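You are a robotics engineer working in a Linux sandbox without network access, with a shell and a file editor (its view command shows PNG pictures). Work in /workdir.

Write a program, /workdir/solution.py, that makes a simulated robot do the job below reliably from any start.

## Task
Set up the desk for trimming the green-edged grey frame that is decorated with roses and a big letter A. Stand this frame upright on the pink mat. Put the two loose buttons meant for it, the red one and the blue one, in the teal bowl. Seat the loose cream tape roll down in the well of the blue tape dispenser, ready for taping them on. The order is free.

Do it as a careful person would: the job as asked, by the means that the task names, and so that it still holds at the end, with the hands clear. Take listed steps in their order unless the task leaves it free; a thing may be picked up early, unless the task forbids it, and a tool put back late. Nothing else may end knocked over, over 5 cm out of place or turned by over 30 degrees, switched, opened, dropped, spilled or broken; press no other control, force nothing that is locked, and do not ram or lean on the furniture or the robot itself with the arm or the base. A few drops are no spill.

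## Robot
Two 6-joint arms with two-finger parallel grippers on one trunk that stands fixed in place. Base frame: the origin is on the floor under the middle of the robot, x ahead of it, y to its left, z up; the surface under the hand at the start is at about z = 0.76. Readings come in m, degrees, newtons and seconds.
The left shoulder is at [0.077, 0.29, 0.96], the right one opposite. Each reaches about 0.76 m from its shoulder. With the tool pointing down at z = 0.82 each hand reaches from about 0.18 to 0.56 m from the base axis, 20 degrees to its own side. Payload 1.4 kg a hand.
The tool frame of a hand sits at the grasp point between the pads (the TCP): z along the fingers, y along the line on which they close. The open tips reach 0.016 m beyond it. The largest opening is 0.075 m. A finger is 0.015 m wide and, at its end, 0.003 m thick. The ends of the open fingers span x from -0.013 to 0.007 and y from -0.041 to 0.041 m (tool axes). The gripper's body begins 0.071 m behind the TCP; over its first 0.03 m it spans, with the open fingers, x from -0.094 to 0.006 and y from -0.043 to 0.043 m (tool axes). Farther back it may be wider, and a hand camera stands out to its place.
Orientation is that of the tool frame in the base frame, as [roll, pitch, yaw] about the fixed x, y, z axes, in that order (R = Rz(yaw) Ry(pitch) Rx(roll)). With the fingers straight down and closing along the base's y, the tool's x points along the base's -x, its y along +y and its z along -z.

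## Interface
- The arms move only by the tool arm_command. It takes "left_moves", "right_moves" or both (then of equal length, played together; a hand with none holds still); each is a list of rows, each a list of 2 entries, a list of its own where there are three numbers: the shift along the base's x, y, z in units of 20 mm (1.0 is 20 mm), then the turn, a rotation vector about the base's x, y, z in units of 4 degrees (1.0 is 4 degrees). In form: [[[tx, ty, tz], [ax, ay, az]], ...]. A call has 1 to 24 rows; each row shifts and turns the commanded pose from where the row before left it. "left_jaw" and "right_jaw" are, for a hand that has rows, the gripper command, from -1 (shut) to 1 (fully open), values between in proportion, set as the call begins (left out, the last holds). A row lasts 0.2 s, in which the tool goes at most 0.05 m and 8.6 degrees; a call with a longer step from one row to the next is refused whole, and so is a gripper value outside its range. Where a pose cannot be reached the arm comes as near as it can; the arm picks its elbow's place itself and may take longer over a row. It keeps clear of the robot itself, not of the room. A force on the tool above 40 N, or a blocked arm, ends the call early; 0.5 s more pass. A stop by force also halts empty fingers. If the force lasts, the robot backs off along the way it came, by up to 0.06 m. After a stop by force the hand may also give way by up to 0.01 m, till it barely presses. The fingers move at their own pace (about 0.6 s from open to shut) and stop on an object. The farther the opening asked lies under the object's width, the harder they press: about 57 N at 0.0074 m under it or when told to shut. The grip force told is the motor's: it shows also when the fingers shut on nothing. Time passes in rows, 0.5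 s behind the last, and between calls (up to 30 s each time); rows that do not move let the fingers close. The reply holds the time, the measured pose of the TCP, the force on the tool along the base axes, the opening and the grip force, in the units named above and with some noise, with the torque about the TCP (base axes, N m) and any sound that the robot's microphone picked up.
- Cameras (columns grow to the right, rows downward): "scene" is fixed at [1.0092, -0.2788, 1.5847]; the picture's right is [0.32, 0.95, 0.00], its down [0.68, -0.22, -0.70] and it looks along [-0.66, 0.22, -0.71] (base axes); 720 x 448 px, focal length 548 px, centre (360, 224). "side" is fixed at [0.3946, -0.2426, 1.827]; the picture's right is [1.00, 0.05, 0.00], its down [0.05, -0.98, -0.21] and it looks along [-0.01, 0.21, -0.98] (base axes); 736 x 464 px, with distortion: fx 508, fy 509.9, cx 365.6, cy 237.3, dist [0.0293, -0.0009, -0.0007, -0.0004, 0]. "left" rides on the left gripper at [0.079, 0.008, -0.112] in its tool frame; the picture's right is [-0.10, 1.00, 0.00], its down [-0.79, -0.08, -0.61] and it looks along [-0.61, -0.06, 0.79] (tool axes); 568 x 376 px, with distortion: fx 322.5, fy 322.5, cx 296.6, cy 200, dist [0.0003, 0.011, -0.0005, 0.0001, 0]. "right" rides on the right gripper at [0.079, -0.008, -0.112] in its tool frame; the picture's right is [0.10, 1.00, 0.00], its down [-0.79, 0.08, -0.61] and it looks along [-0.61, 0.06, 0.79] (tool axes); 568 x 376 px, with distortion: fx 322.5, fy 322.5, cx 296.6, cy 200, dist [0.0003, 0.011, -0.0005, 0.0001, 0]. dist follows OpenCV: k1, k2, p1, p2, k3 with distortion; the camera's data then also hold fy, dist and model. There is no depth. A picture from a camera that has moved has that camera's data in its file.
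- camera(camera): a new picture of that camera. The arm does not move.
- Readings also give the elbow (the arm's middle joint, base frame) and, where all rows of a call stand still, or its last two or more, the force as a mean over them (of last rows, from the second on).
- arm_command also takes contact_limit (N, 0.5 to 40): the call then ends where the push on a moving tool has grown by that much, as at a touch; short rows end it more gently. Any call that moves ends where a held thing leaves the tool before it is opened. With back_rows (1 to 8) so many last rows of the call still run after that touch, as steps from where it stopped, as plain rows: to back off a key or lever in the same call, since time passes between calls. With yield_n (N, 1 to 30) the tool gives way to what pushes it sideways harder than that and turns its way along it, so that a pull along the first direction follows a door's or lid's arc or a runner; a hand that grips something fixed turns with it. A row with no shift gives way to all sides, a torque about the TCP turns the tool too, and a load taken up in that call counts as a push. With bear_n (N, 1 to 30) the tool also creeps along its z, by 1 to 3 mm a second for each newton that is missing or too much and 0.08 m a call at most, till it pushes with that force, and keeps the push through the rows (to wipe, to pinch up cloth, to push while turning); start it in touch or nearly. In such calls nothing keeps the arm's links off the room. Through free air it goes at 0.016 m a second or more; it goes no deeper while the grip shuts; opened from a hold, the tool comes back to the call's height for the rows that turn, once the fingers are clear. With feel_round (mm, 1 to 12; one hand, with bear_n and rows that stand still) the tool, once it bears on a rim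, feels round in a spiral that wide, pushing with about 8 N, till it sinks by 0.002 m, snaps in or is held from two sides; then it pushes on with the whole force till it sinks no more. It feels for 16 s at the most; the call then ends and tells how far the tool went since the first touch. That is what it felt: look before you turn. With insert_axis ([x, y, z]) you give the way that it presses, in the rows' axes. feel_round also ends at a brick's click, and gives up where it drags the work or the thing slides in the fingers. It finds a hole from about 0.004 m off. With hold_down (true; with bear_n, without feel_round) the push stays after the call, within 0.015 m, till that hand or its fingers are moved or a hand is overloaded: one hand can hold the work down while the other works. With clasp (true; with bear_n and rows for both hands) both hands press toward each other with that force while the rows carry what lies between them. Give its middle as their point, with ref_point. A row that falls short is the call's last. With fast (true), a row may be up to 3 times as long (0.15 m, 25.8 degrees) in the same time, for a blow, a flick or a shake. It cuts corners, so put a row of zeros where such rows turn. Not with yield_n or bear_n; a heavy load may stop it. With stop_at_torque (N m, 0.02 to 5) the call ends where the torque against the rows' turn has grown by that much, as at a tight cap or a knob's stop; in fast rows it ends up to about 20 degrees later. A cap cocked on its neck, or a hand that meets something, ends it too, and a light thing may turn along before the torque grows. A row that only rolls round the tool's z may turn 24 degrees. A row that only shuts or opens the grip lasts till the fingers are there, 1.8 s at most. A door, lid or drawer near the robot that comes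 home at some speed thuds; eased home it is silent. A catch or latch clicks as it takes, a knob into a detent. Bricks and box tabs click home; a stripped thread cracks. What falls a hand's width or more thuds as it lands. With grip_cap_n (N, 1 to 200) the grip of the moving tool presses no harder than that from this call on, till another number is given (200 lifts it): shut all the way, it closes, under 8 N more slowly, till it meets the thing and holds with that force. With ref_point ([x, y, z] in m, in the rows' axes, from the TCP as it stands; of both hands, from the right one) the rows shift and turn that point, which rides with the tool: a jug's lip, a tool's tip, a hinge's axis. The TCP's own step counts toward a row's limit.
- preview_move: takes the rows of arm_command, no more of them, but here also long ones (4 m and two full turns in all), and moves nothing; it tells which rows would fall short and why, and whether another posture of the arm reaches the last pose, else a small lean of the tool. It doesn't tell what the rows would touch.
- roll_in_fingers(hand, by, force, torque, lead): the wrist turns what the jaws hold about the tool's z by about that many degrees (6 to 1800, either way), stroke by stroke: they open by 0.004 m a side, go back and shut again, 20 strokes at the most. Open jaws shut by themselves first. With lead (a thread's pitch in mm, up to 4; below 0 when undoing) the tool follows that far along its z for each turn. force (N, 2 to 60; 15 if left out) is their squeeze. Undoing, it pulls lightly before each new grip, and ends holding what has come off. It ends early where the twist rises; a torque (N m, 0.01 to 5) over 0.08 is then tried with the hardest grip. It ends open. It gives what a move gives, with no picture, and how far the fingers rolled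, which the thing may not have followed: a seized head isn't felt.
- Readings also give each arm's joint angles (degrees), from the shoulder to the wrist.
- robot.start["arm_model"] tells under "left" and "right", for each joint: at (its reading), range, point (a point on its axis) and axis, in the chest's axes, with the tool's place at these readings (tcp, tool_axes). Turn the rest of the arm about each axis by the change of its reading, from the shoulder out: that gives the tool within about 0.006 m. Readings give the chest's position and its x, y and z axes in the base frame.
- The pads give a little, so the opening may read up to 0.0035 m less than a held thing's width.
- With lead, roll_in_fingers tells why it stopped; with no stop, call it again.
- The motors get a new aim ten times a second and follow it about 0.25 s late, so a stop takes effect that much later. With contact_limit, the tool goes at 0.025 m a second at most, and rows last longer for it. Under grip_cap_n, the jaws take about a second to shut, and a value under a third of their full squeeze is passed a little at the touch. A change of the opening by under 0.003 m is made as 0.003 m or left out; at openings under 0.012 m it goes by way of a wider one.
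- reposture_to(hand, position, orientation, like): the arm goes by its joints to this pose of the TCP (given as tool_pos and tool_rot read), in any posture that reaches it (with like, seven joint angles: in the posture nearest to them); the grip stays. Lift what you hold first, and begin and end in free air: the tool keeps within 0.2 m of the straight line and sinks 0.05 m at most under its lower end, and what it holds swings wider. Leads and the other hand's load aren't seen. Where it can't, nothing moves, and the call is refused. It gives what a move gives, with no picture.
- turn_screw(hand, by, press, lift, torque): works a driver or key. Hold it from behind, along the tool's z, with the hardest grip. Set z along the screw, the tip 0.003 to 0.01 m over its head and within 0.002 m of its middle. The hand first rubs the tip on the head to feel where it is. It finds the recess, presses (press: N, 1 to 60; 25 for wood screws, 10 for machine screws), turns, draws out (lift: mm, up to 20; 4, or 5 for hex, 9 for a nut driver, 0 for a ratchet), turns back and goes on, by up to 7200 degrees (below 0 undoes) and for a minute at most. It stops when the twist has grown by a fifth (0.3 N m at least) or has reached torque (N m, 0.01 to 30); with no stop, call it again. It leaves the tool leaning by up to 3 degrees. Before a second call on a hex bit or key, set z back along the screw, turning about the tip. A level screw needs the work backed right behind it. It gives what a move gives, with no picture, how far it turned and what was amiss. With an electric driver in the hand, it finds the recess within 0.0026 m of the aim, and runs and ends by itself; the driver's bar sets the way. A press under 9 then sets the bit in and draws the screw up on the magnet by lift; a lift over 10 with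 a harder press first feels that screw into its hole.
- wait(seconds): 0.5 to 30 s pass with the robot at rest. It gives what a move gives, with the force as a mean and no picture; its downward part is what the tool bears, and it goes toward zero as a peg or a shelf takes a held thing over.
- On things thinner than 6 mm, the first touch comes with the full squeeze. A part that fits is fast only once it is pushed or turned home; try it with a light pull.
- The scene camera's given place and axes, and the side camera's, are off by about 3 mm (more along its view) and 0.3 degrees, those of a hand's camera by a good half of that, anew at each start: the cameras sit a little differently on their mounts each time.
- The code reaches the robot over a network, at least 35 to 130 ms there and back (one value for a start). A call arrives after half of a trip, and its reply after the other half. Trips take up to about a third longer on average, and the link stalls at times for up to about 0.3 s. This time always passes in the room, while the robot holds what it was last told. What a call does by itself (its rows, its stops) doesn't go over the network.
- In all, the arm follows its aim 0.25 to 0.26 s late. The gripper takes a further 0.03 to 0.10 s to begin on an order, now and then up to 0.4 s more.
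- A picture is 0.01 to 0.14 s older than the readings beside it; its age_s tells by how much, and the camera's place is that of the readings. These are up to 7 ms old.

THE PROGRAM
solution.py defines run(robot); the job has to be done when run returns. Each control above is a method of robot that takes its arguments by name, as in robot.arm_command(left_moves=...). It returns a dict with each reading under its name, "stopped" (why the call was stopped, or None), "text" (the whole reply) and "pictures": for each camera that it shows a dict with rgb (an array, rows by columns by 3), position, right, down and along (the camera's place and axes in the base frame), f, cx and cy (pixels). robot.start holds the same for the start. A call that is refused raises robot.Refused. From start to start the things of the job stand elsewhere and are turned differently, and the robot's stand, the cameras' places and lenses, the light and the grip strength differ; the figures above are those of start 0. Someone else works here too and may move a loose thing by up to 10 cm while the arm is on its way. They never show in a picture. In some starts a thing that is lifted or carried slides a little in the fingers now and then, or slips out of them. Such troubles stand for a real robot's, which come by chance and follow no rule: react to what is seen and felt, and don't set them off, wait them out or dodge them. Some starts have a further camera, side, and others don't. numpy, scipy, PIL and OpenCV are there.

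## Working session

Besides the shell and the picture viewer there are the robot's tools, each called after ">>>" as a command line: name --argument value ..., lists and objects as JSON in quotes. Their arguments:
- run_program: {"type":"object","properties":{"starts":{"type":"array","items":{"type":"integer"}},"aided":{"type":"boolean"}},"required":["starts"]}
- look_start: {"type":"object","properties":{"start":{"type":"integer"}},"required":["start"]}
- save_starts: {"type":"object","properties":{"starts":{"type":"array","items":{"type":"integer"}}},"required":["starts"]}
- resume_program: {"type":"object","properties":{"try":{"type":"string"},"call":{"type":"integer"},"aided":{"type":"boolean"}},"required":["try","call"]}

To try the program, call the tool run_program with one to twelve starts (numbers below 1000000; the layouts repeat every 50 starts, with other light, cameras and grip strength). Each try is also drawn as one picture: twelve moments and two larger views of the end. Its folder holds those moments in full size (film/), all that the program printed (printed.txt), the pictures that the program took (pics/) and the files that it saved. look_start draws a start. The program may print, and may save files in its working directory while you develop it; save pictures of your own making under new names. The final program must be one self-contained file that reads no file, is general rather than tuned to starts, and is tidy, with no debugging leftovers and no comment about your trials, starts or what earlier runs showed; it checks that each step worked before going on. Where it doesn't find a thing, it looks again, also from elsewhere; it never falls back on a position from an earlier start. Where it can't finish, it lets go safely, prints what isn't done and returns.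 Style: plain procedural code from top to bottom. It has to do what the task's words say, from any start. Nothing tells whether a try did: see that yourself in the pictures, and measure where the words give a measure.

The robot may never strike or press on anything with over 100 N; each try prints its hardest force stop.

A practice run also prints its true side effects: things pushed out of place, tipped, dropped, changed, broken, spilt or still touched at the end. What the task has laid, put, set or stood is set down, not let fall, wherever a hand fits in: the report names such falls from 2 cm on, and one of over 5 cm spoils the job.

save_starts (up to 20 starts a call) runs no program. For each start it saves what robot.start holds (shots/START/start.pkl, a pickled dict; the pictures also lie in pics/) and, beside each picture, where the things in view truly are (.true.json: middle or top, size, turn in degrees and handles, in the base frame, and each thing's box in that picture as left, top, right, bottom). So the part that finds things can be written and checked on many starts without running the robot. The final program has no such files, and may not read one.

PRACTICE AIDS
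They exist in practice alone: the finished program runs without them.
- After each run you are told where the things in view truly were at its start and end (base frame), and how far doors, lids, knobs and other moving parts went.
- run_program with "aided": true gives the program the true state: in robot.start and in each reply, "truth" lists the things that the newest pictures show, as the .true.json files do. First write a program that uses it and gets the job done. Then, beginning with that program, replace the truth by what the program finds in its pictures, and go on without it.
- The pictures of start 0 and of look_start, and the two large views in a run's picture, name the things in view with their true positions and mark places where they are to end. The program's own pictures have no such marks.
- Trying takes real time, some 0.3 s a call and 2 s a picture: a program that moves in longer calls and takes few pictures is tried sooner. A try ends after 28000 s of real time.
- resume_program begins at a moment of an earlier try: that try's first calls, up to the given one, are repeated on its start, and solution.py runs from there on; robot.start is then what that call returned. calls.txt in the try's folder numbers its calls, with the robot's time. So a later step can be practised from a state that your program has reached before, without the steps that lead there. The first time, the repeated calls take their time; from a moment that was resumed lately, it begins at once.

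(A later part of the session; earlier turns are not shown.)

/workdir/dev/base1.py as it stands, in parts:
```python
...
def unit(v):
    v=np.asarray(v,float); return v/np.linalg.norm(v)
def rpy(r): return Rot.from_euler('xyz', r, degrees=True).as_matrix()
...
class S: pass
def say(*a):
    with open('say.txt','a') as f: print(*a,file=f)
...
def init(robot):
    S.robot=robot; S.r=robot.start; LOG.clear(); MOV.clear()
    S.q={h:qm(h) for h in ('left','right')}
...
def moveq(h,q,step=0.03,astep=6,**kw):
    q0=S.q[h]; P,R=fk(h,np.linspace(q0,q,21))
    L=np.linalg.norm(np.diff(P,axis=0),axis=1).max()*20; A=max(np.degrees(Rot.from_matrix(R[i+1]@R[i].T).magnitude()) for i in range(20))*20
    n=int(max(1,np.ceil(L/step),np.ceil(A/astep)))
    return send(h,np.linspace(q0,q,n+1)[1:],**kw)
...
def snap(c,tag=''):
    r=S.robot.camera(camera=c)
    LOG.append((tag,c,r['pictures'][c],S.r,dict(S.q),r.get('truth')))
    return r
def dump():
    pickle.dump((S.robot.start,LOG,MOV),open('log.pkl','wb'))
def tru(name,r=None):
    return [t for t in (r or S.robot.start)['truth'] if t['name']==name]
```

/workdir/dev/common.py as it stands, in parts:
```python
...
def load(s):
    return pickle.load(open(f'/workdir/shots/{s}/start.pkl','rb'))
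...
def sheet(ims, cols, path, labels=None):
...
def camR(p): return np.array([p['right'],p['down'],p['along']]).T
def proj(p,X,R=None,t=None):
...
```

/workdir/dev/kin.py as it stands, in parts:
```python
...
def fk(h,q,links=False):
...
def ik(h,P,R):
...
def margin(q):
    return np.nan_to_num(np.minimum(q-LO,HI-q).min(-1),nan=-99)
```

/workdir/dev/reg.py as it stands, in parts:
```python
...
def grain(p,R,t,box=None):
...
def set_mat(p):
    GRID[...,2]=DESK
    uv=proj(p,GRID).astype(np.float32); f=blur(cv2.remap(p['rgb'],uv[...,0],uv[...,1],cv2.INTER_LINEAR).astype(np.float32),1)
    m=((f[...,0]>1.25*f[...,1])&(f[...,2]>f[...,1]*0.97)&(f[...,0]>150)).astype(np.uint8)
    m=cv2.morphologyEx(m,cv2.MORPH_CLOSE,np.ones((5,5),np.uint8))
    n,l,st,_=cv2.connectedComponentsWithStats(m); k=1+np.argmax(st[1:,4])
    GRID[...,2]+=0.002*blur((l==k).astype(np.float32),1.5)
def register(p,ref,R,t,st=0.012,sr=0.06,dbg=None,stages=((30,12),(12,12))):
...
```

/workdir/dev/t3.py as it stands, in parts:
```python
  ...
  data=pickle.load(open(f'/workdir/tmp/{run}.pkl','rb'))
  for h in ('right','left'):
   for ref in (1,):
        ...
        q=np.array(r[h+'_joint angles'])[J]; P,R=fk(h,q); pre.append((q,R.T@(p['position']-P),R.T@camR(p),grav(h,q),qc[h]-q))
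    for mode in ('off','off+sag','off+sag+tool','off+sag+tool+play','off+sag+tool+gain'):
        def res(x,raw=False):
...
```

```bash
cd /workdir/dev; python3 - <<'EOF'
s=open('t3.py').read()
s=s.replace("for mode in ('off','off+sag','off+sag+tool','off+sag+tool+play','off+sag+tool+gain'):","for mode in ('off+sag+tool+play',):")
s=s.replace("for h in ('right','left'):","for h in ('right',):")
s+='''        for (p,r,o,qc),(q,ct,cR,g,lag),e in zip(D,pre,res(x,True)): print(q,'sum',q[1:4].sum().round(),'g',g[1:],'res',e.round(1),p['age_s'])
'''
open('t4.py','w').write(s)
EOF
python3 t4.py 005_start4 005_start7
```

```text
005_start4 right 1 16 off+sag+tool+play rms [2.46 0.68 3.8  0.15 0.81 0.08]
     off [-0.48  0.22 -0.82 -3.95 -1.82  0.98] sag [ 0.    0.01  0.17 -0.33  0.75  0.  ] world [-16.1   -2.16   4.08  -0.04  -0.29  -0.07] tool [-1.69  1.45  2.11  0.2  -0.03  0.87] x [-0.12 -0.12 -0.12 -0.26 -0.07 -0.07]
[ 16.2  29.4  88.4  30.5  96.7 100.4] sum 148.0 g [ 8.81  5.13  0.57 -0.04 -0.  ] res [ 0.3  0.  -1.5 -0.1  0.   0. ] 0.048
[  5.7  -2.7 121.6  40.3  72.2  49.2] sum 159.0 g [ 4.56  4.91  0.38  0.1  -0.  ] res [-0.7  0.2  1.2  0.1 -0.1  0.1] 0.043
[  5.3  11.7 105.6  36.7  75.3 -39.6] sum 154.0 g [ 6.56  5.04  0.47  0.08 -0.  ] res [ 0.9 -1.1  0.1 -0.  -0.1 -0.1] 0.049
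[10.8 25.7 79.3 53.3 82.8  8.4] sum 158.0 g [ 8.35  5.1   0.4   0.04 -0.  ] res [ 0.  -0.6  1.4  0.   0.3 -0. ] 0.044
[ 20.5 -21.4 135.7  30.6 102.8 -45. ] sum 145.0 g [ 2.5   5.24  0.61 -0.06 -0.  ] res [-0.1  1.1 -0.1  0.1  0.1  0.1] 0.033
[ 45.8  39.3  59.   83.4  89.4 -38.8] sum 182.0 g [ 9.4   4.65 -0.03  0.   -0.  ] res [-0.4 -0.3  0.2 -0.4 -0.1 -0. ] 0.035
[ 11.3  36.9  80.2  33.   79.3 105.2] sum 150.0 g [ 9.62  5.11  0.53  0.06 -0.  ] res [ 1.4  1.   1.5 -0.2  0.  -0. ] 0.052
[ 1.7 53.9 32.3 82.2 97.9 61.5] sum 168.0 g [10.77  4.7   0.22 -0.05 -0.  ] res [ 5.1 -0.6 12.8  0.3 -2.9  0.1] 0.047
[ 5.1 39.7 70.2 67.2 94.1 95.1] sum 177.0 g [ 9.53  4.73  0.05 -0.03 -0.  ] res [-8.  -0.6 -7.7 -0.   1.3 -0. ] 0.042
[ 54.7  20.1 100.9  45.4 113.4  14.5] sum 166.0 g [ 7.32  4.74  0.25 -0.14 -0.  ] res [-0.4  0.4 -0.1 -0.  -0.1 -0.1] 0.025
[ 6.7 27.  90.1 35.5 95.2 18.3] sum 153.0 g [ 8.48  5.07  0.5  -0.03 -0.  ] res [-0.2  1.1 -0.7  0.   0.1  0.1] 0.042
[  9.8   2.4 122.8  45.9  88.4  43.3] sum 171.0 g [ 4.86  4.54  0.17  0.01 -0.  ] res [-1.   0.4 -0.4  0.  -0.  -0.1] 0.047
[ 27.5   5.1 121.4  33.1  78.1 -31.9] sum 160.0 g [ 5.38  4.71  0.37  0.07 -0.  ] res [ 0.1  0.1  0.2 -0.1 -0.1 -0.2] 0.04
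[26.6 43.6 62.4 53.5 78.4 63.2] sum 160.0 g [10.25  5.07  0.38  0.07 -0.  ] res [-0.9 -0.7 -0.2 -0.2  0.1  0. ] 0.024
[21.5 35.9 66.7 71.6 91.3 11.5] sum 174.0 g [ 9.21  4.81  0.11 -0.01 -0.  ] res [ 0.6 -0.7 -0.1  0.1 -0.1 -0. ] 0.044
[21.7 36.6 66.3 72.  91.5 11.6] sum 175.0 g [ 9.27  4.8   0.1  -0.01 -0.  ] res [ 0.6  0.4 -0.3  0.1 -0.3  0.1] 0.029
005_start7 right 1 17 off+sag+tool+play rms [0.98 0.96 1.03 0.17 0.26 0.14]
     off [-0.   -0.21 -0.44 -2.02  0.2  -0.93] sag [ 0.    0.05  0.18 -0.12  0.02  0.  ] world [-8.65 -8.23  1.76 -0.19 -0.71  0.05] tool [-1.25 -0.08 -2.3  -0.11 -0.1  -0.92] x [-0.13  0.06  0.04  0.14 -0.07 -0.1 ]
[ 16.4  29.1  88.8  29.9  97.1 100.7] sum 148.0 g [ 8.78  5.13  0.57 -0.04 -0.  ] res [ 1.4  0.   0.4 -0.   0.   0. ] 0.054
[  5.6  -2.7 121.   41.1  72.2  49.1] sum 159.0 g [ 4.57  4.92  0.37  0.1  -0.  ] res [-0.3 -1.4 -0.4  0.3 -0.5  0.3] 0.024
[10.8 25.4 79.7 53.  83.   8.6] sum 158.0 g [ 8.32  5.1   0.4   0.04 -0.  ] res [-0.2 -0.7  1.9 -0.  -0.1  0.1] 0.029
[ 20.7 -20.6 135.1  30.7 103.4 -44.3] sum 145.0 g [ 2.59  5.23  0.61 -0.07 -0.  ] res [-0.1 -0.2 -0.5  0.2 -0.  -0.1] 0.053
[ 12.1 -10.7 132.1  25.7 104.8 -27. ] sum 147.0 g [ 3.66  5.06  0.58 -0.08 -0.  ] res [-0.1 -0.4  0.1  0.1  0.1  0.1] 0.032
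[ 11.4  35.5  81.1  32.2  79.5 105.5] sum 149.0 g [ 9.5   5.14  0.56  0.06 -0.  ] res [ 3.   2.1 -0.1 -0.4  0.6 -0. ] 0.049
[ 1.8 54.9 28.5 84.7 98.2 61.8] sum 168.0 g [10.77  4.63  0.22 -0.05 -0.  ] res [ 0.1  0.1  2.7 -0.  -0.5  0. ] 0.053
[ 5.1 39.2 69.8 66.7 94.1 95.1] sum 176.0 g [ 9.51  4.76  0.08 -0.03 -0.  ] res [-0.7  0.2 -1.1  0.1  0.  -0. ] 0.032
[ 54.9  20.4 100.5  45.8 113.5  14.7] sum 167.0 g [ 7.35  4.73  0.24 -0.14 -0.  ] res [ 0.4  1.1 -1.6 -0.1 -0.2 -0. ] 0.049
[ 6.9 26.7 90.8 35.1 95.2 18.7] sum 153.0 g [ 8.44  5.06  0.5  -0.03 -0.  ] res [-0.1 -0.6 -0.2  0.1 -0.   0. ] 0.04
[ 10.3   2.1 122.7  46.2  88.2  44. ] sum 171.0 g [ 4.83  4.56  0.17  0.01 -0.  ] res [-0.9 -0.2  0.7  0.1  0.  -0.1] 0.042
[ 27.9   4.9 121.6  33.1  78.3 -31.5] sum 160.0 g [ 5.35  4.71  0.37  0.07 -0.  ] res [-0.4  1.  -0.  -0.2 -0.1 -0. ] 0.035
[ 39.8  18.8 115.4  17.3 120.5  35.4] sum 152.0 g [ 6.96  4.54  0.49 -0.16 -0.  ] res [ 0.3 -1.1 -0.3  0.1 -0.   0.2] 0.039
[12.3 48.9 44.3 51.8 92.2 -5.7] sum 145.0 g [10.9   5.24  0.62 -0.01 -0.  ] res [-0.4 -0.3 -0.6 -0.  -0.4 -0.3] 0.039
[ 18.1 -18.5 137.1  28.4  95.7  32.3] sum 147.0 g [ 2.75  5.13  0.59 -0.03 -0.  ] res [-1.3 -1.   1.   0.1  0.1  0.1] 0.043
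[21.5 36.3 65.9 71.9 91.3 11.2] sum 174.0 g [ 9.26  4.81  0.11 -0.01 -0.  ] res [ 1.1  1.1  0.7 -0.2  0.1 -0.2] 0.054
[21.6 36.7 66.4 72.1 91.5 11.6] sum 175.0 g [ 9.28  4.79  0.09 -0.01 -0.  ] res [ 0.3  1.6 -0.5 -0.3  0.2  0. ] 0.024
```

```bash
cd /workdir/dev; cat > t5.py <<'EOF'
from common import *; from kin import *; import reg
np.set_printoptions(precision=2,suppress=True,linewidth=200)
ims=[]
for run in ('005_start4','005_start7'):
  st,LOG,MOV=pickle.load(open(f'/workdir/runs/{run}/log.pkl','rb'))
  data=pickle.load(open(f'/workdir/tmp/{run}.pkl','rb'))
  for k,(c,p,r,qc,o) in enumerate(data[:18]):
    q=np.array(r[c+'_joint angles'])[J]; P,R=fk(c,q)
    if abs(q[5]-61.5)<1 and q[0]<3 or abs(q[5]-95)<1:
        print(run,k,q,P,1000*R.T@(p['position']-P),r[c+'_contact_force'],r[c+'_torque'])
        ims.append(p['rgb'])
sheet(ims,2,'/workdir/tmp/s.png')
EOF
python3 t5.py
```

```text
005_start4 9 [ 1.7 53.9 32.3 82.2 97.9 61.5] [ 0.56 -0.27  0.95] [  78.17   -6.49 -113.49] [-8.6, -0.6, -2.7] [0.08, -0.11, 0.0]
005_start4 10 [ 5.1 39.7 70.2 67.2 94.1 95.1] [ 0.51 -0.23  0.89] [  79.21   -7.72 -112.1 ] [-1.1, -1.2, -2.5] [-0.05, -0.03, 0.09]
005_start7 7 [ 1.8 54.9 28.5 84.7 98.2 61.8] [ 0.56 -0.27  0.96] [  76.61   -6.99 -114.53] [-9.9, 0.5, -3.0] [0.07, 0.01, -0.02]
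005_start7 8 [ 5.1 39.2 69.8 66.7 94.1 95.1] [ 0.52 -0.23  0.9 ] [  79.07   -7.97 -113.12] [9.9, 1.3, 0.8] [-0.07, 0.07, 0.05]
```

View /workdir/tmp/s.png

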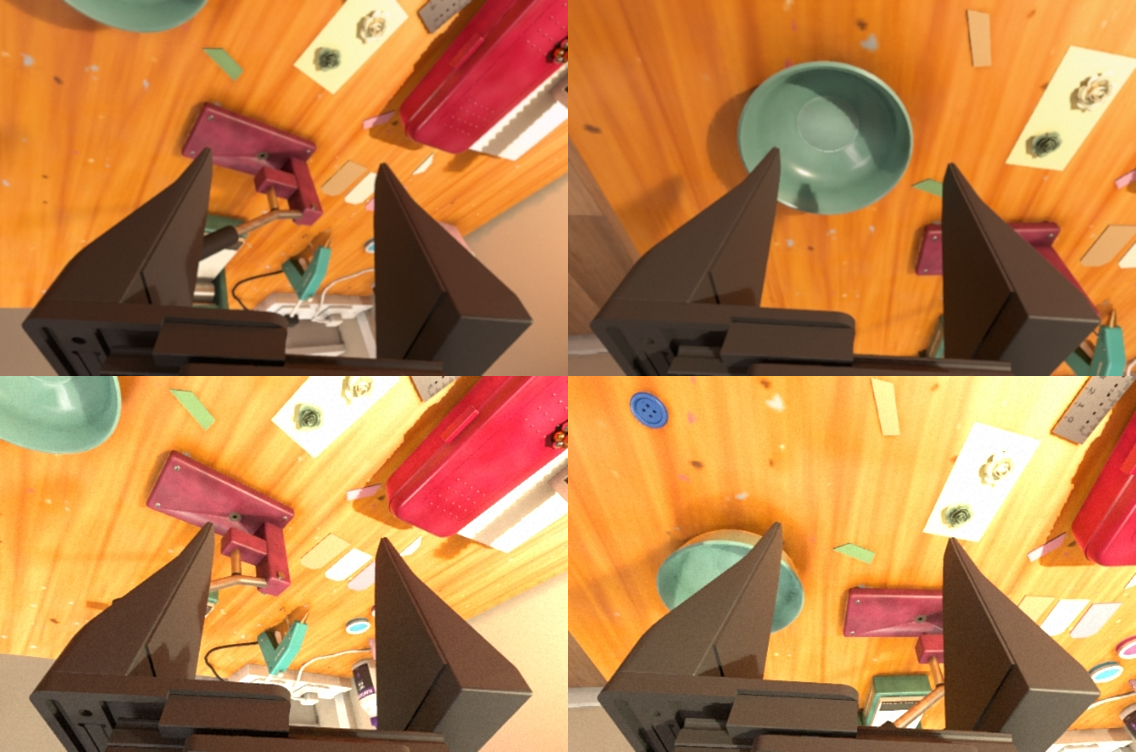

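```bash
cd /workdir; cat >> dev/base1.py <<'EOF'
def mount(h):
    p=S.robot.start['pictures'][h]; P=np.array(S.robot.start[h+'_tool_pos']); R=rpy(S.robot.start[h+'_tool_rot'])
    U,_,Vt=np.linalg.svd(R.T@np.array([p['right'],p['down'],p['along']]).T)
    return U@Vt, R.T@(p['position']-P)
HP=np.array([[x,y,z] for x,y,z in [(0,.04,.016),(0,-.04,.016),(0,0,.016),(0,.05,-.03),(0,-.05,-.03),(-.04,.05,-.03),(-.04,-.05,-.03),(.01,.07,-.07),(.01,-.07,-.07),(-.1,.07,-.07),(-.1,-.07,-.07),(-.05,0,-.07),(.1,.02,-.1),(.1,-.02,-.1),(.05,0,-.11),(-.044,0,-.2)]])
def clear(h,q,obs):
    P,R=fk(h,q); X=P[...,None,:]+np.einsum('...ij,kj->...ki',R,HP)
    d=X[...,2]-0.76
    for c,r,top in obs:
        d=np.minimum(d,np.maximum(np.hypot(X[...,0]-c[0],X[...,1]-c[1])-r,X[...,2]-top))
    return d.min(-1)
def view(h,X,v,dist,obs,rng):
    cR,ct=mount(h); n=6000
    V=unit(v)+rng.normal(size=(n,3))*0.15; V/=np.linalg.norm(V,axis=1)[:,None]
    a=rng.normal(size=(n,3)); a-=V*(a*V).sum(1)[:,None]; a/=np.linalg.norm(a,axis=1)[:,None]
    Rc=np.stack([a,np.cross(V,a),V],-1)@Rot.from_rotvec([-0.3,0,0]).as_matrix()
    R=Rc@cR.T; dd=dist*rng.uniform(1,1.3,n); P=X-V*dd[:,None]-R@ct; q=ik(h,P,R); ok=margin(q)>5
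    q=q[ok]; V=V[ok]; dd=dd[ok]; ok=clear(h,q,obs)>0.03
    if not ok.any(): return None
    return q[ok][np.argmax(V[ok]@unit(v)-0.3*dd[ok])]
def safe_move(h,q,obs,rng):
    if clear(h,np.linspace(S.q[h],q,30),obs).min()>0.02: return moveq(h,q,step=0.04,astep=8)
    for k in range(3000):
        m=(S.q[h]+q)/2+rng.normal(size=6)*(10+k/100)
        if margin(m)>4 and m[1]>-25 and m[2]<120 and min(clear(h,np.linspace(S.q[h],m,30),obs).min(),clear(h,np.linspace(m,q,30),obs).min())>0.02:
            moveq(h,m,step=0.04,astep=8); return moveq(h,q,step=0.04,astep=8)
EOF
cat dev/base1.py > solution.py; cat >> solution.py <<'EOF'
def run(robot):
    init(robot)
    rng=np.random.default_rng(1)
    c=lambda n:np.array(tru(n)[0]['centre'])
    D,F,T,B=c('tape dispenser'),c('decorated letter frame'),c('tape roll'),c('bead bowl')
    obs=[(F,0.1,0.9),(D,0.06,0.82),(T,0.03,0.815),(B,0.06,0.81),(D+[0.12,-0.35,0],0.08,0.94),(D+[0.42,-0.15,0],0.12,0.95)]
    park={'left':np.array([-50,-10,80,80,90,0.]),'right':np.array([-50,-10,80,80,90,0.])}
    for h in ('left','right'): moveq(h,park[h])
    snap('scene'); snap('side')
    def tour(h,X,dist,dirs,tag):
        for az,el in dirs:
            az,el=np.radians([az,el]); q=view(h,X,[np.cos(az)*np.cos(el),np.sin(az)*np.cos(el),-np.sin(el)],dist,obs,rng)
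            if q is None or safe_move(h,q,obs,rng) is None: say('skip',tag,az,el); continue
            S.r=robot.wait(seconds=0.6); snap(h,tag); snap('side',h); snap('scene',h)
    tour('left',F,0.27,[(0,85),(0,55),(45,50),(90,50),(135,60),(-45,50),(-90,50),(-135,60),(0,25),(50,25),(-50,25)],'frame')
    tour('left',T,0.2,[(0,85),(0,50),(-60,40),(-100,50)],'roll')
    safe_move('left',park['left'],obs,rng)
    tour('right',D,0.2,[(0,88),(0,60),(90,60),(-90,60),(90,30),(45,40),(0,30),(170,70)],'disp')
    tour('right',T,0.2,[(60,85),(60,50),(90,30),(30,30)],'roll')
    tour('right',B,0.25,[(0,85),(0,35)],'bowl')
    safe_move('right',np.array([10,25,80,50,80,8.]),obs,rng)
    moveq('right',np.array([11.11,36.11,80.83,32.3,79.07,105.62]))
    for q in ([1.44,54.53,30.51,83.16,98.46,61.33],[5.39,38.54,70.02,66.73,94.05,95.67]):
        moveq('right',np.array(q))
        for k in range(3): snap('right','rep')
        S.r=robot.wait(seconds=1); snap('right','rep')
    dump()
EOF
```

```text
(no output)
```

>>> run_program --starts '[4]' --aided true

```text
start 4: the program ran to its end; ended at 168 s after 175 calls; force stops 0; side effects: none; picture: runs/006_start4/film.png
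truly, at the start (base frame, m): decorated letter frame middle [0.444, 0.298, 0.829], turned 5.0 degrees; pink craft mat middle [0.708, 0.0, 0.761], turned -103.0 degrees; button middle [0.364, 0.187, 0.762], turned -71.0 degrees; bead bowl middle [0.485, -0.264, 0.783], turned -107.0 degrees; button middle [0.358, -0.088, 0.762], turned 49.0 degrees; tape roll middle [0.434, 0.071, 0.785], turned 157.0 degrees; tape dispenser well top [0.507, -0.06, 0.77], turned -90.0 degrees; tape strip middle [0.465, -0.06, 0.816], turned -90.0 degrees; tape dispenser middle [0.5, -0.06, 0.788], turned -90.0 degrees; frame strut middle [0.436, 0.345, 0.8], turned to 59.5 degrees (shut 0.0, open 60.0); chipboard scrap middle [0.59, -0.201, 0.761], turned -65.0 degrees; middle desk drawer middle [0.481, 0.0, 0.653], slid to 0.0 (shut 0.0, open 0.32); rubber stamp middle [0.6, 0.44, 0.774], turned -90.0 degrees; left desk drawer middle [0.482, 0.55, 0.653], slid to 0.0 (shut 0.0, open 0.32); chipboard scrap middle [0.582, -0.33, 0.761], turned -20.0 degrees; wooden plaque middle [0.615, 0.56, 0.766], turned -87.0 degrees
truly, at the end (base frame, m): decorated letter frame middle [0.45, 0.364, 0.829], turned 5.0 degrees; pink craft mat middle [0.708, 0.0, 0.761], turned -103.0 degrees; button middle [0.364, 0.187, 0.762], turned -71.0 degrees; bead bowl middle [0.485, -0.264, 0.783], turned -107.0 degrees; button middle [0.358, -0.088, 0.762], turned 49.0 degrees; tape roll middle [0.434, 0.071, 0.785], turned 157.0 degrees; tape dispenser well top [0.507, -0.06, 0.77], turned -90.0 degrees; chipboard scrap middle [0.59, -0.201, 0.761], turned -65.0 degrees; chipboard scrap middle [0.582, -0.33, 0.761], turned -20.0 degrees; tape strip middle [0.465, -0.06, 0.816], turned -90.0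 degrees; tape dispenser middle [0.5, -0.06, 0.788], turned -90.0 degrees; hole press lever middle [0.616, -0.41, 0.895], turned to -0.0 degrees (shut 0.0, open 30.0); self-adhesive rose middle [0.67, -0.28, 0.766], turned -16.0 degrees; waxed backing card middle [0.68, -0.258, 0.76], turned -98.0 degrees; self-adhesive rose middle [0.69, -0.235, 0.766], turned -53.0 degrees; hole press pin middle [0.665, -0.41, 0.83], slid to -0.0 (shut 0.0, open 0.022)
truly, parts that move: frame strut turns from 0 (shut) to 60 (open) degrees: 59.5 at the start, 59.5 to 59.8 on the way, 59.8 at the end; middle desk drawer slides from 0 (shut) to 320 (open) mm: 0 at the start, 0 to 0 on the way, 0 at the end; left desk drawer slides from 0 (shut) to 320 (open) mm: 0 at the start, 0 to 0 on the way, 0 at the end; hole press lever turns from 0 (shut) to 30 (open) degrees: -0 at the start, -0 to -0 on the way, -0 at the end; hole press pin slides from 0 (shut) to 22 (open) mm: -0 at the start, -0 to -0 on the way, -0 at the end
```

```bash
cd /workdir/dev; cat > t6.py <<'EOF'
from common import *; from kin import *
st,LOG,MOV=pickle.load(open('/workdir/runs/006_start4/log.pkl','rb'))
ims=[];L=[]
for k,(tag,c,p,r,q,tr) in enumerate(LOG):
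    f=[t['centre'] for t in tr if t['name']=='decorated letter frame']
    if tag=='frame': ims.append(p['rgb']); L.append(k); print(k,r['time'],f,np.round(fk(c,q[c])[0],2))
sheet(ims[:9],3,'/workdir/tmp/s.png',L)
print([(k,l[0]) for k,l in enumerate(LOG) if l[1] in SIDE])
EOF
python3 t6.py
```

```text
2 12.4 [[0.444, 0.298, 0.829]] [0.42 0.26 0.96]
5 17.7 [[0.45, 0.364, 0.829]] [0.4  0.3  0.96]
8 20.7 [[0.45, 0.364, 0.829]] [0.41 0.25 0.96]
11 24.2 [[0.45, 0.364, 0.829]] [0.44 0.24 0.96]
14 32.6 [[0.45, 0.364, 0.829]] [0.44 0.22 0.97]
17 38.0 [[0.45, 0.364, 0.829]] [0.41 0.35 0.96]
20 41.8 [[0.45, 0.364, 0.829]] [0.44 0.36 0.96]
23 44.5 [[0.45, 0.364, 0.829]] [0.46 0.3  0.97]
26 50.2 [[0.45, 0.364, 0.829]] [0.3  0.26 0.91]
29 54.2 [[0.45, 0.364, 0.829]] [0.36 0.17 0.93]
32 60.9 [[0.45, 0.364, 0.829]] [0.37 0.42 0.92]
[(2, 'frame'), (5, 'frame'), (8, 'frame'), (11, 'frame'), (14, 'frame'), (17, 'frame'), (20, 'frame'), (23, 'frame'), (26, 'frame'), (29, 'frame'), (32, 'frame'), (35, 'roll'), (38, 'roll'), (41, 'roll'), (44, 'roll'), (47, 'disp'), (50, 'disp'), (53, 'disp'), (56, 'disp'), (59, 'disp'), (62, 'disp'), (65, 'disp'), (68, 'disp'), (71, 'roll'), (74, 'roll'), (77, 'roll'), (80, 'roll'), (83, 'bowl'), (86, 'bowl'), (89, 'rep'), (90, 'rep'), (91, 'rep'), (92, 'rep'), (93, 'rep'), (94, 'rep'), (95, 'rep'), (96, 'rep')]
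```

View /workdir/tmp/s.png

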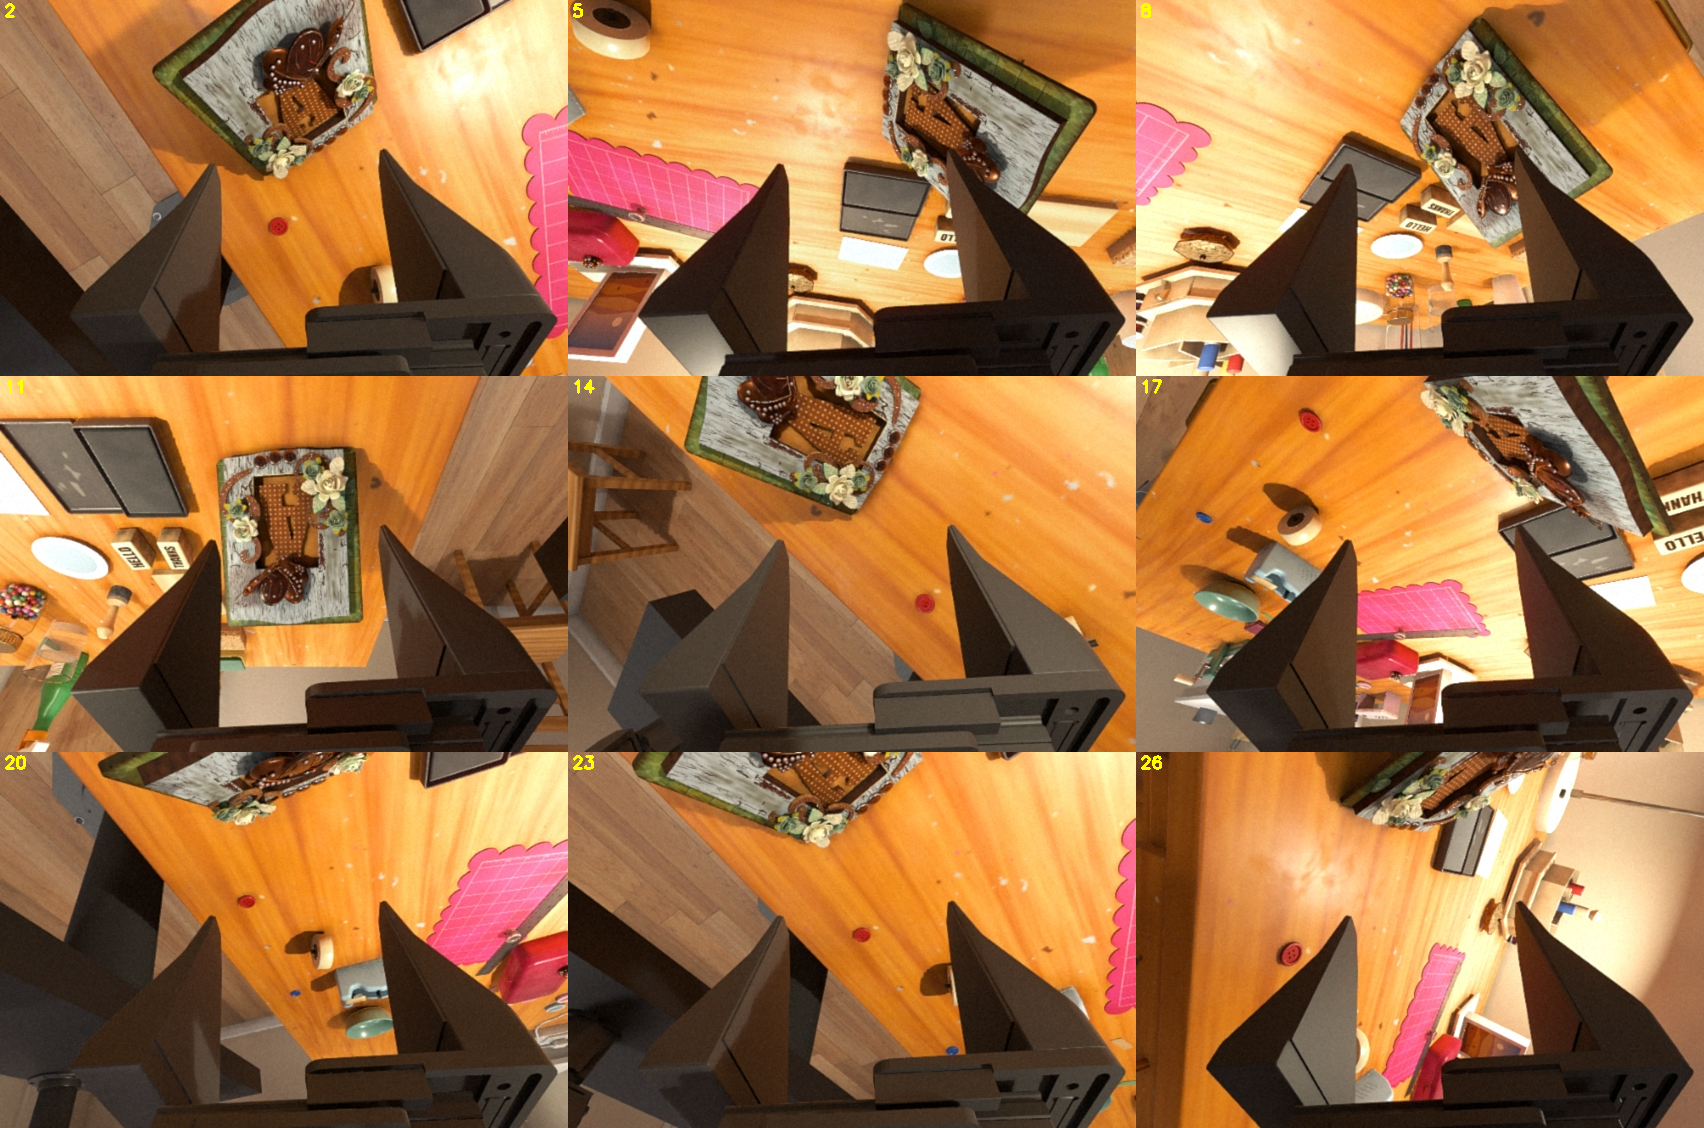

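```bash
cd /workdir/dev; cat > regall.py <<'EOF'
import sys
from common import *; import reg; from kin import *
np.set_printoptions(precision=1,suppress=True,linewidth=200)
run=sys.argv[1]
st,LOG,MOV=pickle.load(open(f'/workdir/runs/{run}/log.pkl','rb'))
sd=LOG[1][2]; reg.set_mat(sd); ref=reg.grain(sd,camR(sd),sd['position'])
out={}
for k,(tag,c,p,r,q,tr) in enumerate(LOG):
    if c not in SIDE: continue
    R0=camR(p); t0=p['position']; tcp=np.array(r[c+'_tool_pos'])
    res=reg.register(p,ref,R0,t0)
    if res is None: continue
    R,t,H,qual,area=res; dR=R@R0.T
    print(k,tag,c[0],f"d={(t+dR@(tcp-t0)-tcp)*1000} r={np.degrees(Rot.from_matrix(dR).as_rotvec())} q={qual:.2f} a={area*1e4:.0f}",np.round(q[c]))
    p=dict(p); p['R']=R; p['t']=t; p['qual']=qual; p['tag']=tag; p['cam']=c; p['truth']=tr; out[k]=p
pickle.dump(out,open(f'/workdir/tmp/{run}_reg.pkl','wb'))
EOF
python3 regall.py 006_start4; python3 -c "
from common import *
V=pickle.load(open('/workdir/tmp/006_start4_reg.pkl','rb'))
ks=[47,50,53,56,59,62,65,35,38,41,74,77]
sheet([cv2.resize(V[k]['rgb'][:220,160:440],None,fx=1.6,fy=1.6,interpolation=cv2.INTER_CUBIC) for k in ks],4,'/workdir/tmp/s.png',ks)"
```

```text
2 frame l d=[ 0.6  3.2 -0.9] r=[-0.4  1.7 -1.7] q=0.61 a=725 [ 23.  12. 103.  60. 113. -90.]
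5 frame l d=[-1.6  1.7  1.4] r=[-1.2  0.5 -2.3] q=0.52 a=1041 [-4. 11. 96. 60. 86. 11.]
8 frame l d=[-2.   3.8  1.2] r=[-1.7  1.9 -1.9] q=0.33 a=420 [ 11.  15.  92.  65. 108.  55.]
11 frame l d=[-2.9 -0.8 -0.2] r=[-1.6  1.4 -2.1] q=0.28 a=258 [ 11.  23.  80.  78. 108. 107.]
14 frame l d=[ 2.3  4.2 -2.6] r=[-0.9  2.2 -0.9] q=0.34 a=317 [  31.   31.   81.   82.  124. -107.]
17 frame l d=[1.  3.1 0.9] r=[-1.5 -0.4 -2.1] q=0.58 a=1381 [-12.  20.  85.  69.  72. -40.]
20 frame l d=[2.7 3.  2.4] r=[-1.5 -0.7 -1.6] q=0.56 a=1186 [ -11.   22.   82.   76.   71. -109.]
23 frame l d=[1.6 1.3 1. ] r=[-1.6  0.5 -1.7] q=0.43 a=868 [   6.   27.   73.   82.   93. -111.]
26 frame l d=[ 0.6  4.7 -2.5] r=[ 1.7  1.9 -1.8] q=0.57 a=615 [ 46. -14. 156.   7. 145. -23.]
29 frame l d=[-2.7  3.5 -1.2] r=[-0.1  2.8 -0.5] q=0.52 a=561 [ 40.  27.  92.  77. 138.  71.]
32 frame l d=[4.6 4.1 2.6] r=[-1.  -2.6 -0.7] q=0.37 a=328 [-40.  33.  88.  78.  39. -59.]
35 roll l d=[ 3.1  5.3 -2.6] r=[ 0.3  1.5 -1.4] q=0.67 a=445 [ 47.  61.  46.  83. 109. -49.]
38 roll l d=[-1.8  6.8 -1.8] r=[ 0.3  1.7 -2.5] q=0.51 a=912 [ 36.  30.  93.  41. 104.  32.]
41 roll l d=[ 1.5  6.8 -2.3] r=[ 1.4  0.4 -2.2] q=0.64 a=954 [ 41.   5. 137.  -1.  98. -59.]
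44 roll l d=[1.6 5.2 0.5] r=[-0.4  0.4 -2.1] q=0.50 a=812 [ 29.  36.  82.  55.  75. -69.]
47 disp r d=[0.7 0.4 3.1] r=[ 2.5 -2.9 -2.3] q=0.68 a=596 [13. 52. 62. 66. 70. 93.]
50 disp r d=[-1.3  6.9  0.8] r=[ 3.3 -2.5 -2.2] q=0.41 a=799 [26. 59. 41. 72. 92. 35.]
53 disp r d=[-4.4  7.  -0.6] r=[ 3.  -2.5 -2.3] q=0.44 a=776 [ 29.  56.  46.  71.  81. -56.]
56 disp r d=[-9.6  3.2 -6.1] r=[ 5.1 -2.1 -2.5] q=0.64 a=707 [  52.   61.   49.   81.  127. -109.]
59 disp r d=[-4.   6.1  6.9] r=[ 2.4 -2.4 -1.3] q=0.74 a=790 [ 14.  35.  88.  41.  54. -71.]
62 disp r d=[-1.8  7.2  6.9] r=[ 3.1 -2.4 -1.5] q=0.55 a=809 [ 23.  31.  92.  30.  77. -14.]
65 disp r d=[-1.4  9.8  5.6] r=[ 4.4 -2.2 -1.2] q=0.74 a=869 [ 38.  28. 100.  23. 114.  38.]
68 disp r d=[-8.9  7.7 -2.1] r=[ 3.8 -2.6 -2.2] q=0.50 a=613 [  36.   59.   41.   82.   94. -105.]
71 roll r d=[-11.5   8.9  -3.7] r=[ 4.5 -1.  -2. ] q=0.52 a=385 [ 59.  48.  69.  55. 110. -98.]
74 roll r d=[-6.6 13.4  2.3] r=[ 3.5 -1.2 -1.5] q=0.45 a=747 [ 45.  47.  65.  48.  87. -16.]
77 roll r d=[-5.1 23.7  6.7] r=[-1.5  3.5  2.9] q=0.20 a=161 [ 38.  25. 137. -34.  67. -89.]
80 roll r d=[-9.1 11.3 -1. ] r=[ 5.1 -0.3 -0.7] q=0.58 a=486 [ 68.  41. 102.   3. 137. -32.]
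83 bowl r d=[-5.9  6.2 -1.2] r=[ 3.8 -3.6 -1.8] q=0.50 a=645 [ 24.  22. 104.  45. 112. -92.]
86 bowl r d=[-6.7  7.7  1.1] r=[ 4.8 -3.1 -0.1] q=0.66 a=476 [ 39.  23. 151. -36. 141. -67.]
89 rep r d=[11.9  0.6 21. ] r=[ 2.5 -7.9 -1.7] q=0.50 a=1064 [ 1. 55. 31. 83. 98. 61.]
90 rep r d=[10.8  0.5 19.2] r=[ 2.5 -7.6 -1.6] q=0.50 a=1083 [ 1. 55. 31. 83. 98. 61.]
91 rep r d=[ 9.7  0.4 17.3] r=[ 2.5 -7.2 -1.7] q=0.49 a=1084 [ 1. 55. 31. 83. 98. 61.]
92 rep r d=[-1.3  0.2  0.5] r=[ 2.4 -4.  -1.8] q=0.43 a=963 [ 1. 55. 31. 83. 98. 61.]
93 rep r d=[-15.4  -3.3 -14. ] r=[ 2.  -0.3 -2.4] q=0.54 a=881 [ 5. 39. 70. 67. 94. 96.]
94 rep r d=[-13.6  -3.3 -12.1] r=[ 2.  -0.7 -2.4] q=0.54 a=896 [ 5. 39. 70. 67. 94. 96.]
95 rep r d=[-12.   -3.2 -10.4] r=[ 2.  -1.  -2.4] q=0.54 a=879 [ 5. 39. 70. 67. 94. 96.]
96 rep r d=[ 1.8 -2.4  2.8] r=[ 2.4 -3.9 -2.3] q=0.60 a=1054 [ 5. 39. 70. 67. 94. 96.]
```

View /workdir/tmp/s.png

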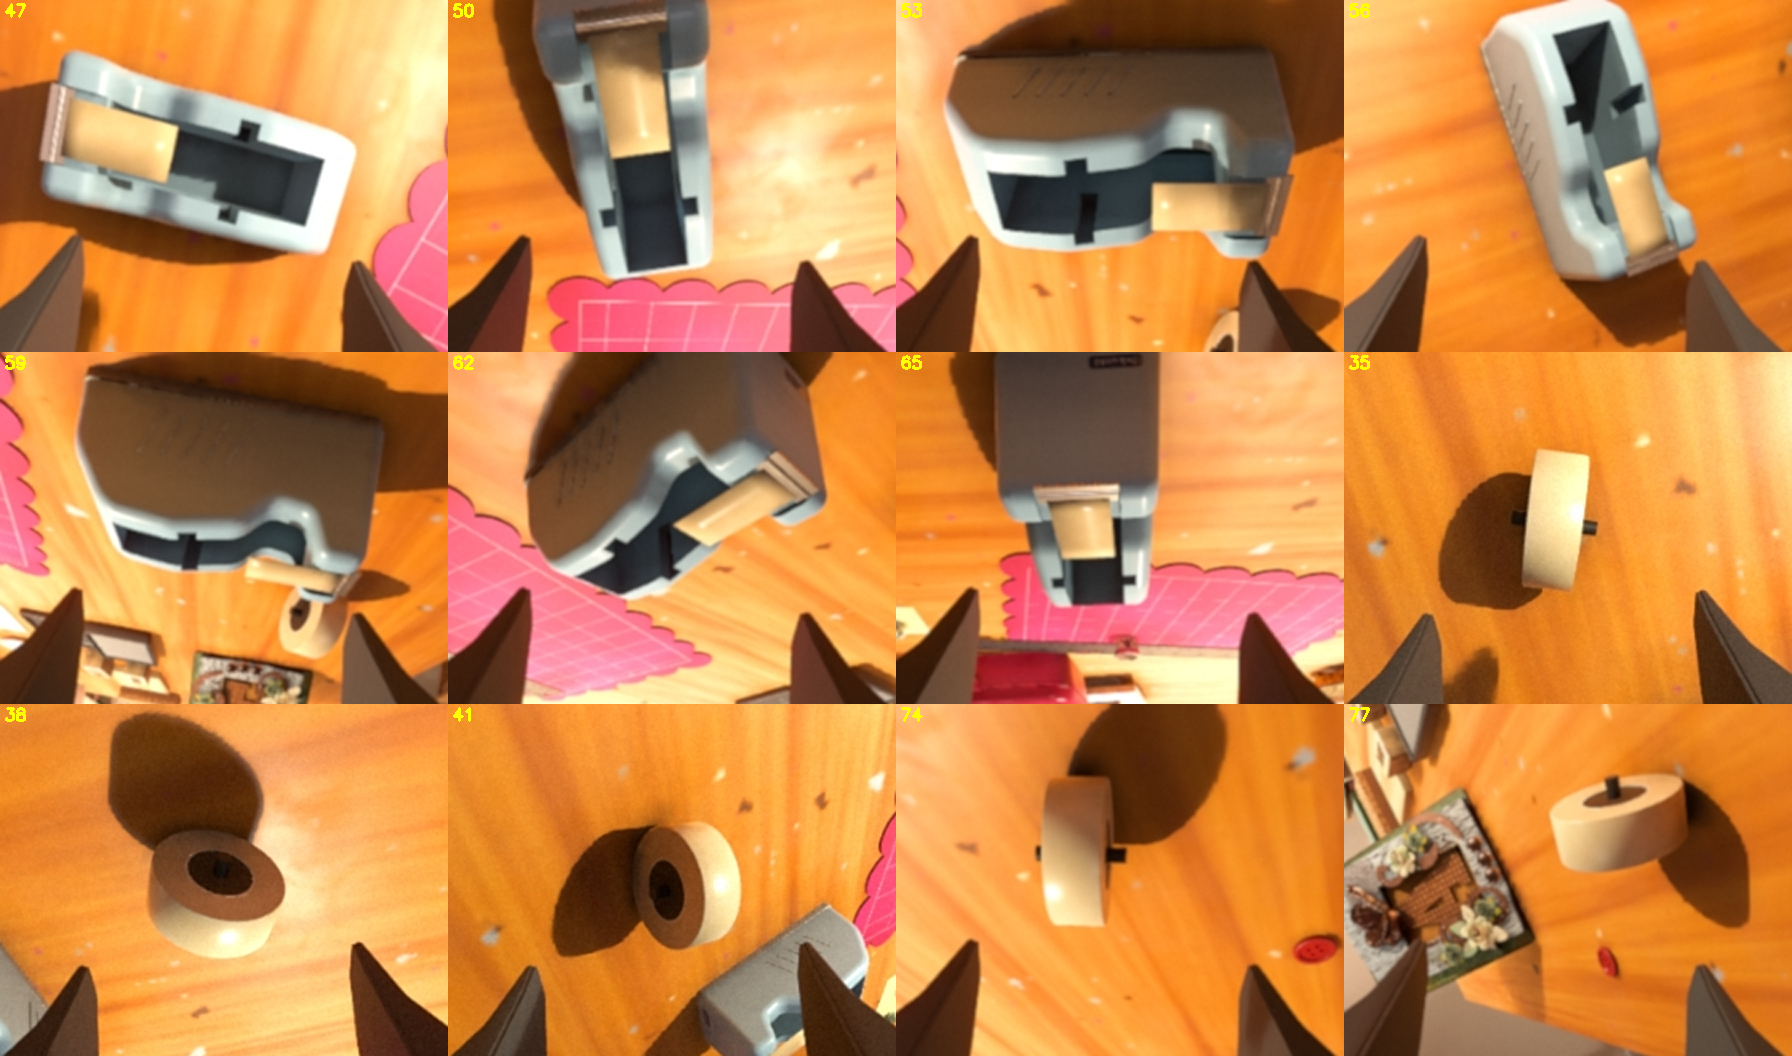

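```bash
cd /workdir/dev; cat >> common.py <<'EOF'
def plane_view(p,o,ex,ey,xr,yr,res=0.00025,grid=0.01):
    xs=np.arange(xr[0],xr[1],res); ys=np.arange(yr[1],yr[0],-res)
    X,Y=np.meshgrid(xs,ys)
    P=np.asarray(o)+X[...,None]*np.asarray(ex)+Y[...,None]*np.asarray(ey)
    uv=proj(p,P,p.get('R'),p.get('t')).astype(np.float32)
    im=cv2.remap(p['rgb'],uv[...,0],uv[...,1],cv2.INTER_CUBIC)
    if grid:
        for gx in np.arange(np.ceil(xr[0]/grid),xr[1]/grid):
            for gy in np.arange(np.ceil(yr[0]/grid),yr[1]/grid):
                cv2.circle(im,(int(round((gx*grid-xr[0])/res)),int(round((yr[1]-gy*grid)/res))),2 if (gx==0 or gy==0) else 1,(0,255,255) if (gx==0 or gy==0) else (0,0,255),-1)
    return im
def ray(p,uv):
    R=p.get('R',camR(p)); d=R@np.array([(uv[0]-p['cx'])/p['f'],(uv[1]-p['cy'])/p.get('fy',p['f']),1]); return p.get('t',p['position']),d/np.linalg.norm(d)
def tri(obs):
    A=np.zeros((3,3)); b=np.zeros(3); rs=[ray(p,uv) for p,uv in obs]
    for t,d in rs: M=np.eye(3)-np.outer(d,d); A+=M; b+=M@t
    X=np.linalg.solve(A,b); return X,[round(1000*np.linalg.norm(np.cross(X-t,d)),1) for t,d in rs]
EOF
cat > t7.py <<'EOF'
from common import *
np.set_printoptions(precision=1,suppress=True)
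V=pickle.load(open('/workdir/tmp/006_start4_reg.pkl','rb'))
ks=[47,50,53,56,59,62,65,35,38,41,74,77]
def o(x,y):
    k=ks[int(y//352)*4+int(x//448)]; return V[k],((x%448+0.5)/1.6-0.5+160,(y%352+0.5)/1.6-0.5)
D=np.array([0.5,-0.06,0.76])
for n,pts in {'well end -y':[(305,225),(627,272),(988,173),(1555,34)],'well end +y':[(325,158),(686,265),(1002,235),(1610,21)],
 'strip -y':[(168,182),(613,158),(1152,184),(1604,166)],'strip +y':[(179,126),(669,152),(1152,230),(1646,157)],
 'notch+y':[(249,122),(697,205),(1084,241)],'notch-y':[(227,222),(602,218),(1076,160)]}.items():
    X,e=tri([o(*p) for p in pts]); print(n,(X-D)*1000,e)
ims=[plane_view(V[47],D+[0,0,0.047],[1,0,0],[0,1,0],(-0.08,0.08),(-0.045,0.045),0.0002),
 plane_view(V[59],D+[0,-0.025,0],[1,0,0],[0,0,1],(-0.08,0.08),(-0.01,0.08),0.0002),
 plane_view(V[53],D+[0,0,0.047],[1,0,0],[0,1,0],(-0.08,0.08),(-0.045,0.045),0.0002),
 plane_view(V[53],D+[0,0.012,0],[1,0,0],[0,0,1],(-0.08,0.08),(-0.01,0.08),0.0002)]
sheet(ims,2,'/workdir/tmp/s.png',['47 top z47','59 side y-25','53 top z47','53 y+12'])
EOF
python3 t7.py
```

```text
well end -y [42.9 -4.1 41.5] [np.float64(6.2), np.float64(8.0), np.float64(3.2), np.float64(11.1)]
well end +y [31.3  8.  69.5] [np.float64(5.9), np.float64(7.5), np.float64(4.0), np.float64(8.7)]
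strip -y [-13.6  -2.4  46.6] [np.float64(4.7), np.float64(5.9), np.float64(2.8), np.float64(8.3)]
strip +y [-16.9   6.8  67.7] [np.float64(4.8), np.float64(5.8), np.float64(3.6), np.float64(7.4)]
notch+y [ 8.6 19.7 54.7] [np.float64(0.5), np.float64(0.6), np.float64(0.4)]
notch-y [  8.6 -15.   55.2] [np.float64(0.6), np.float64(0.3), np.float64(0.5)]
```

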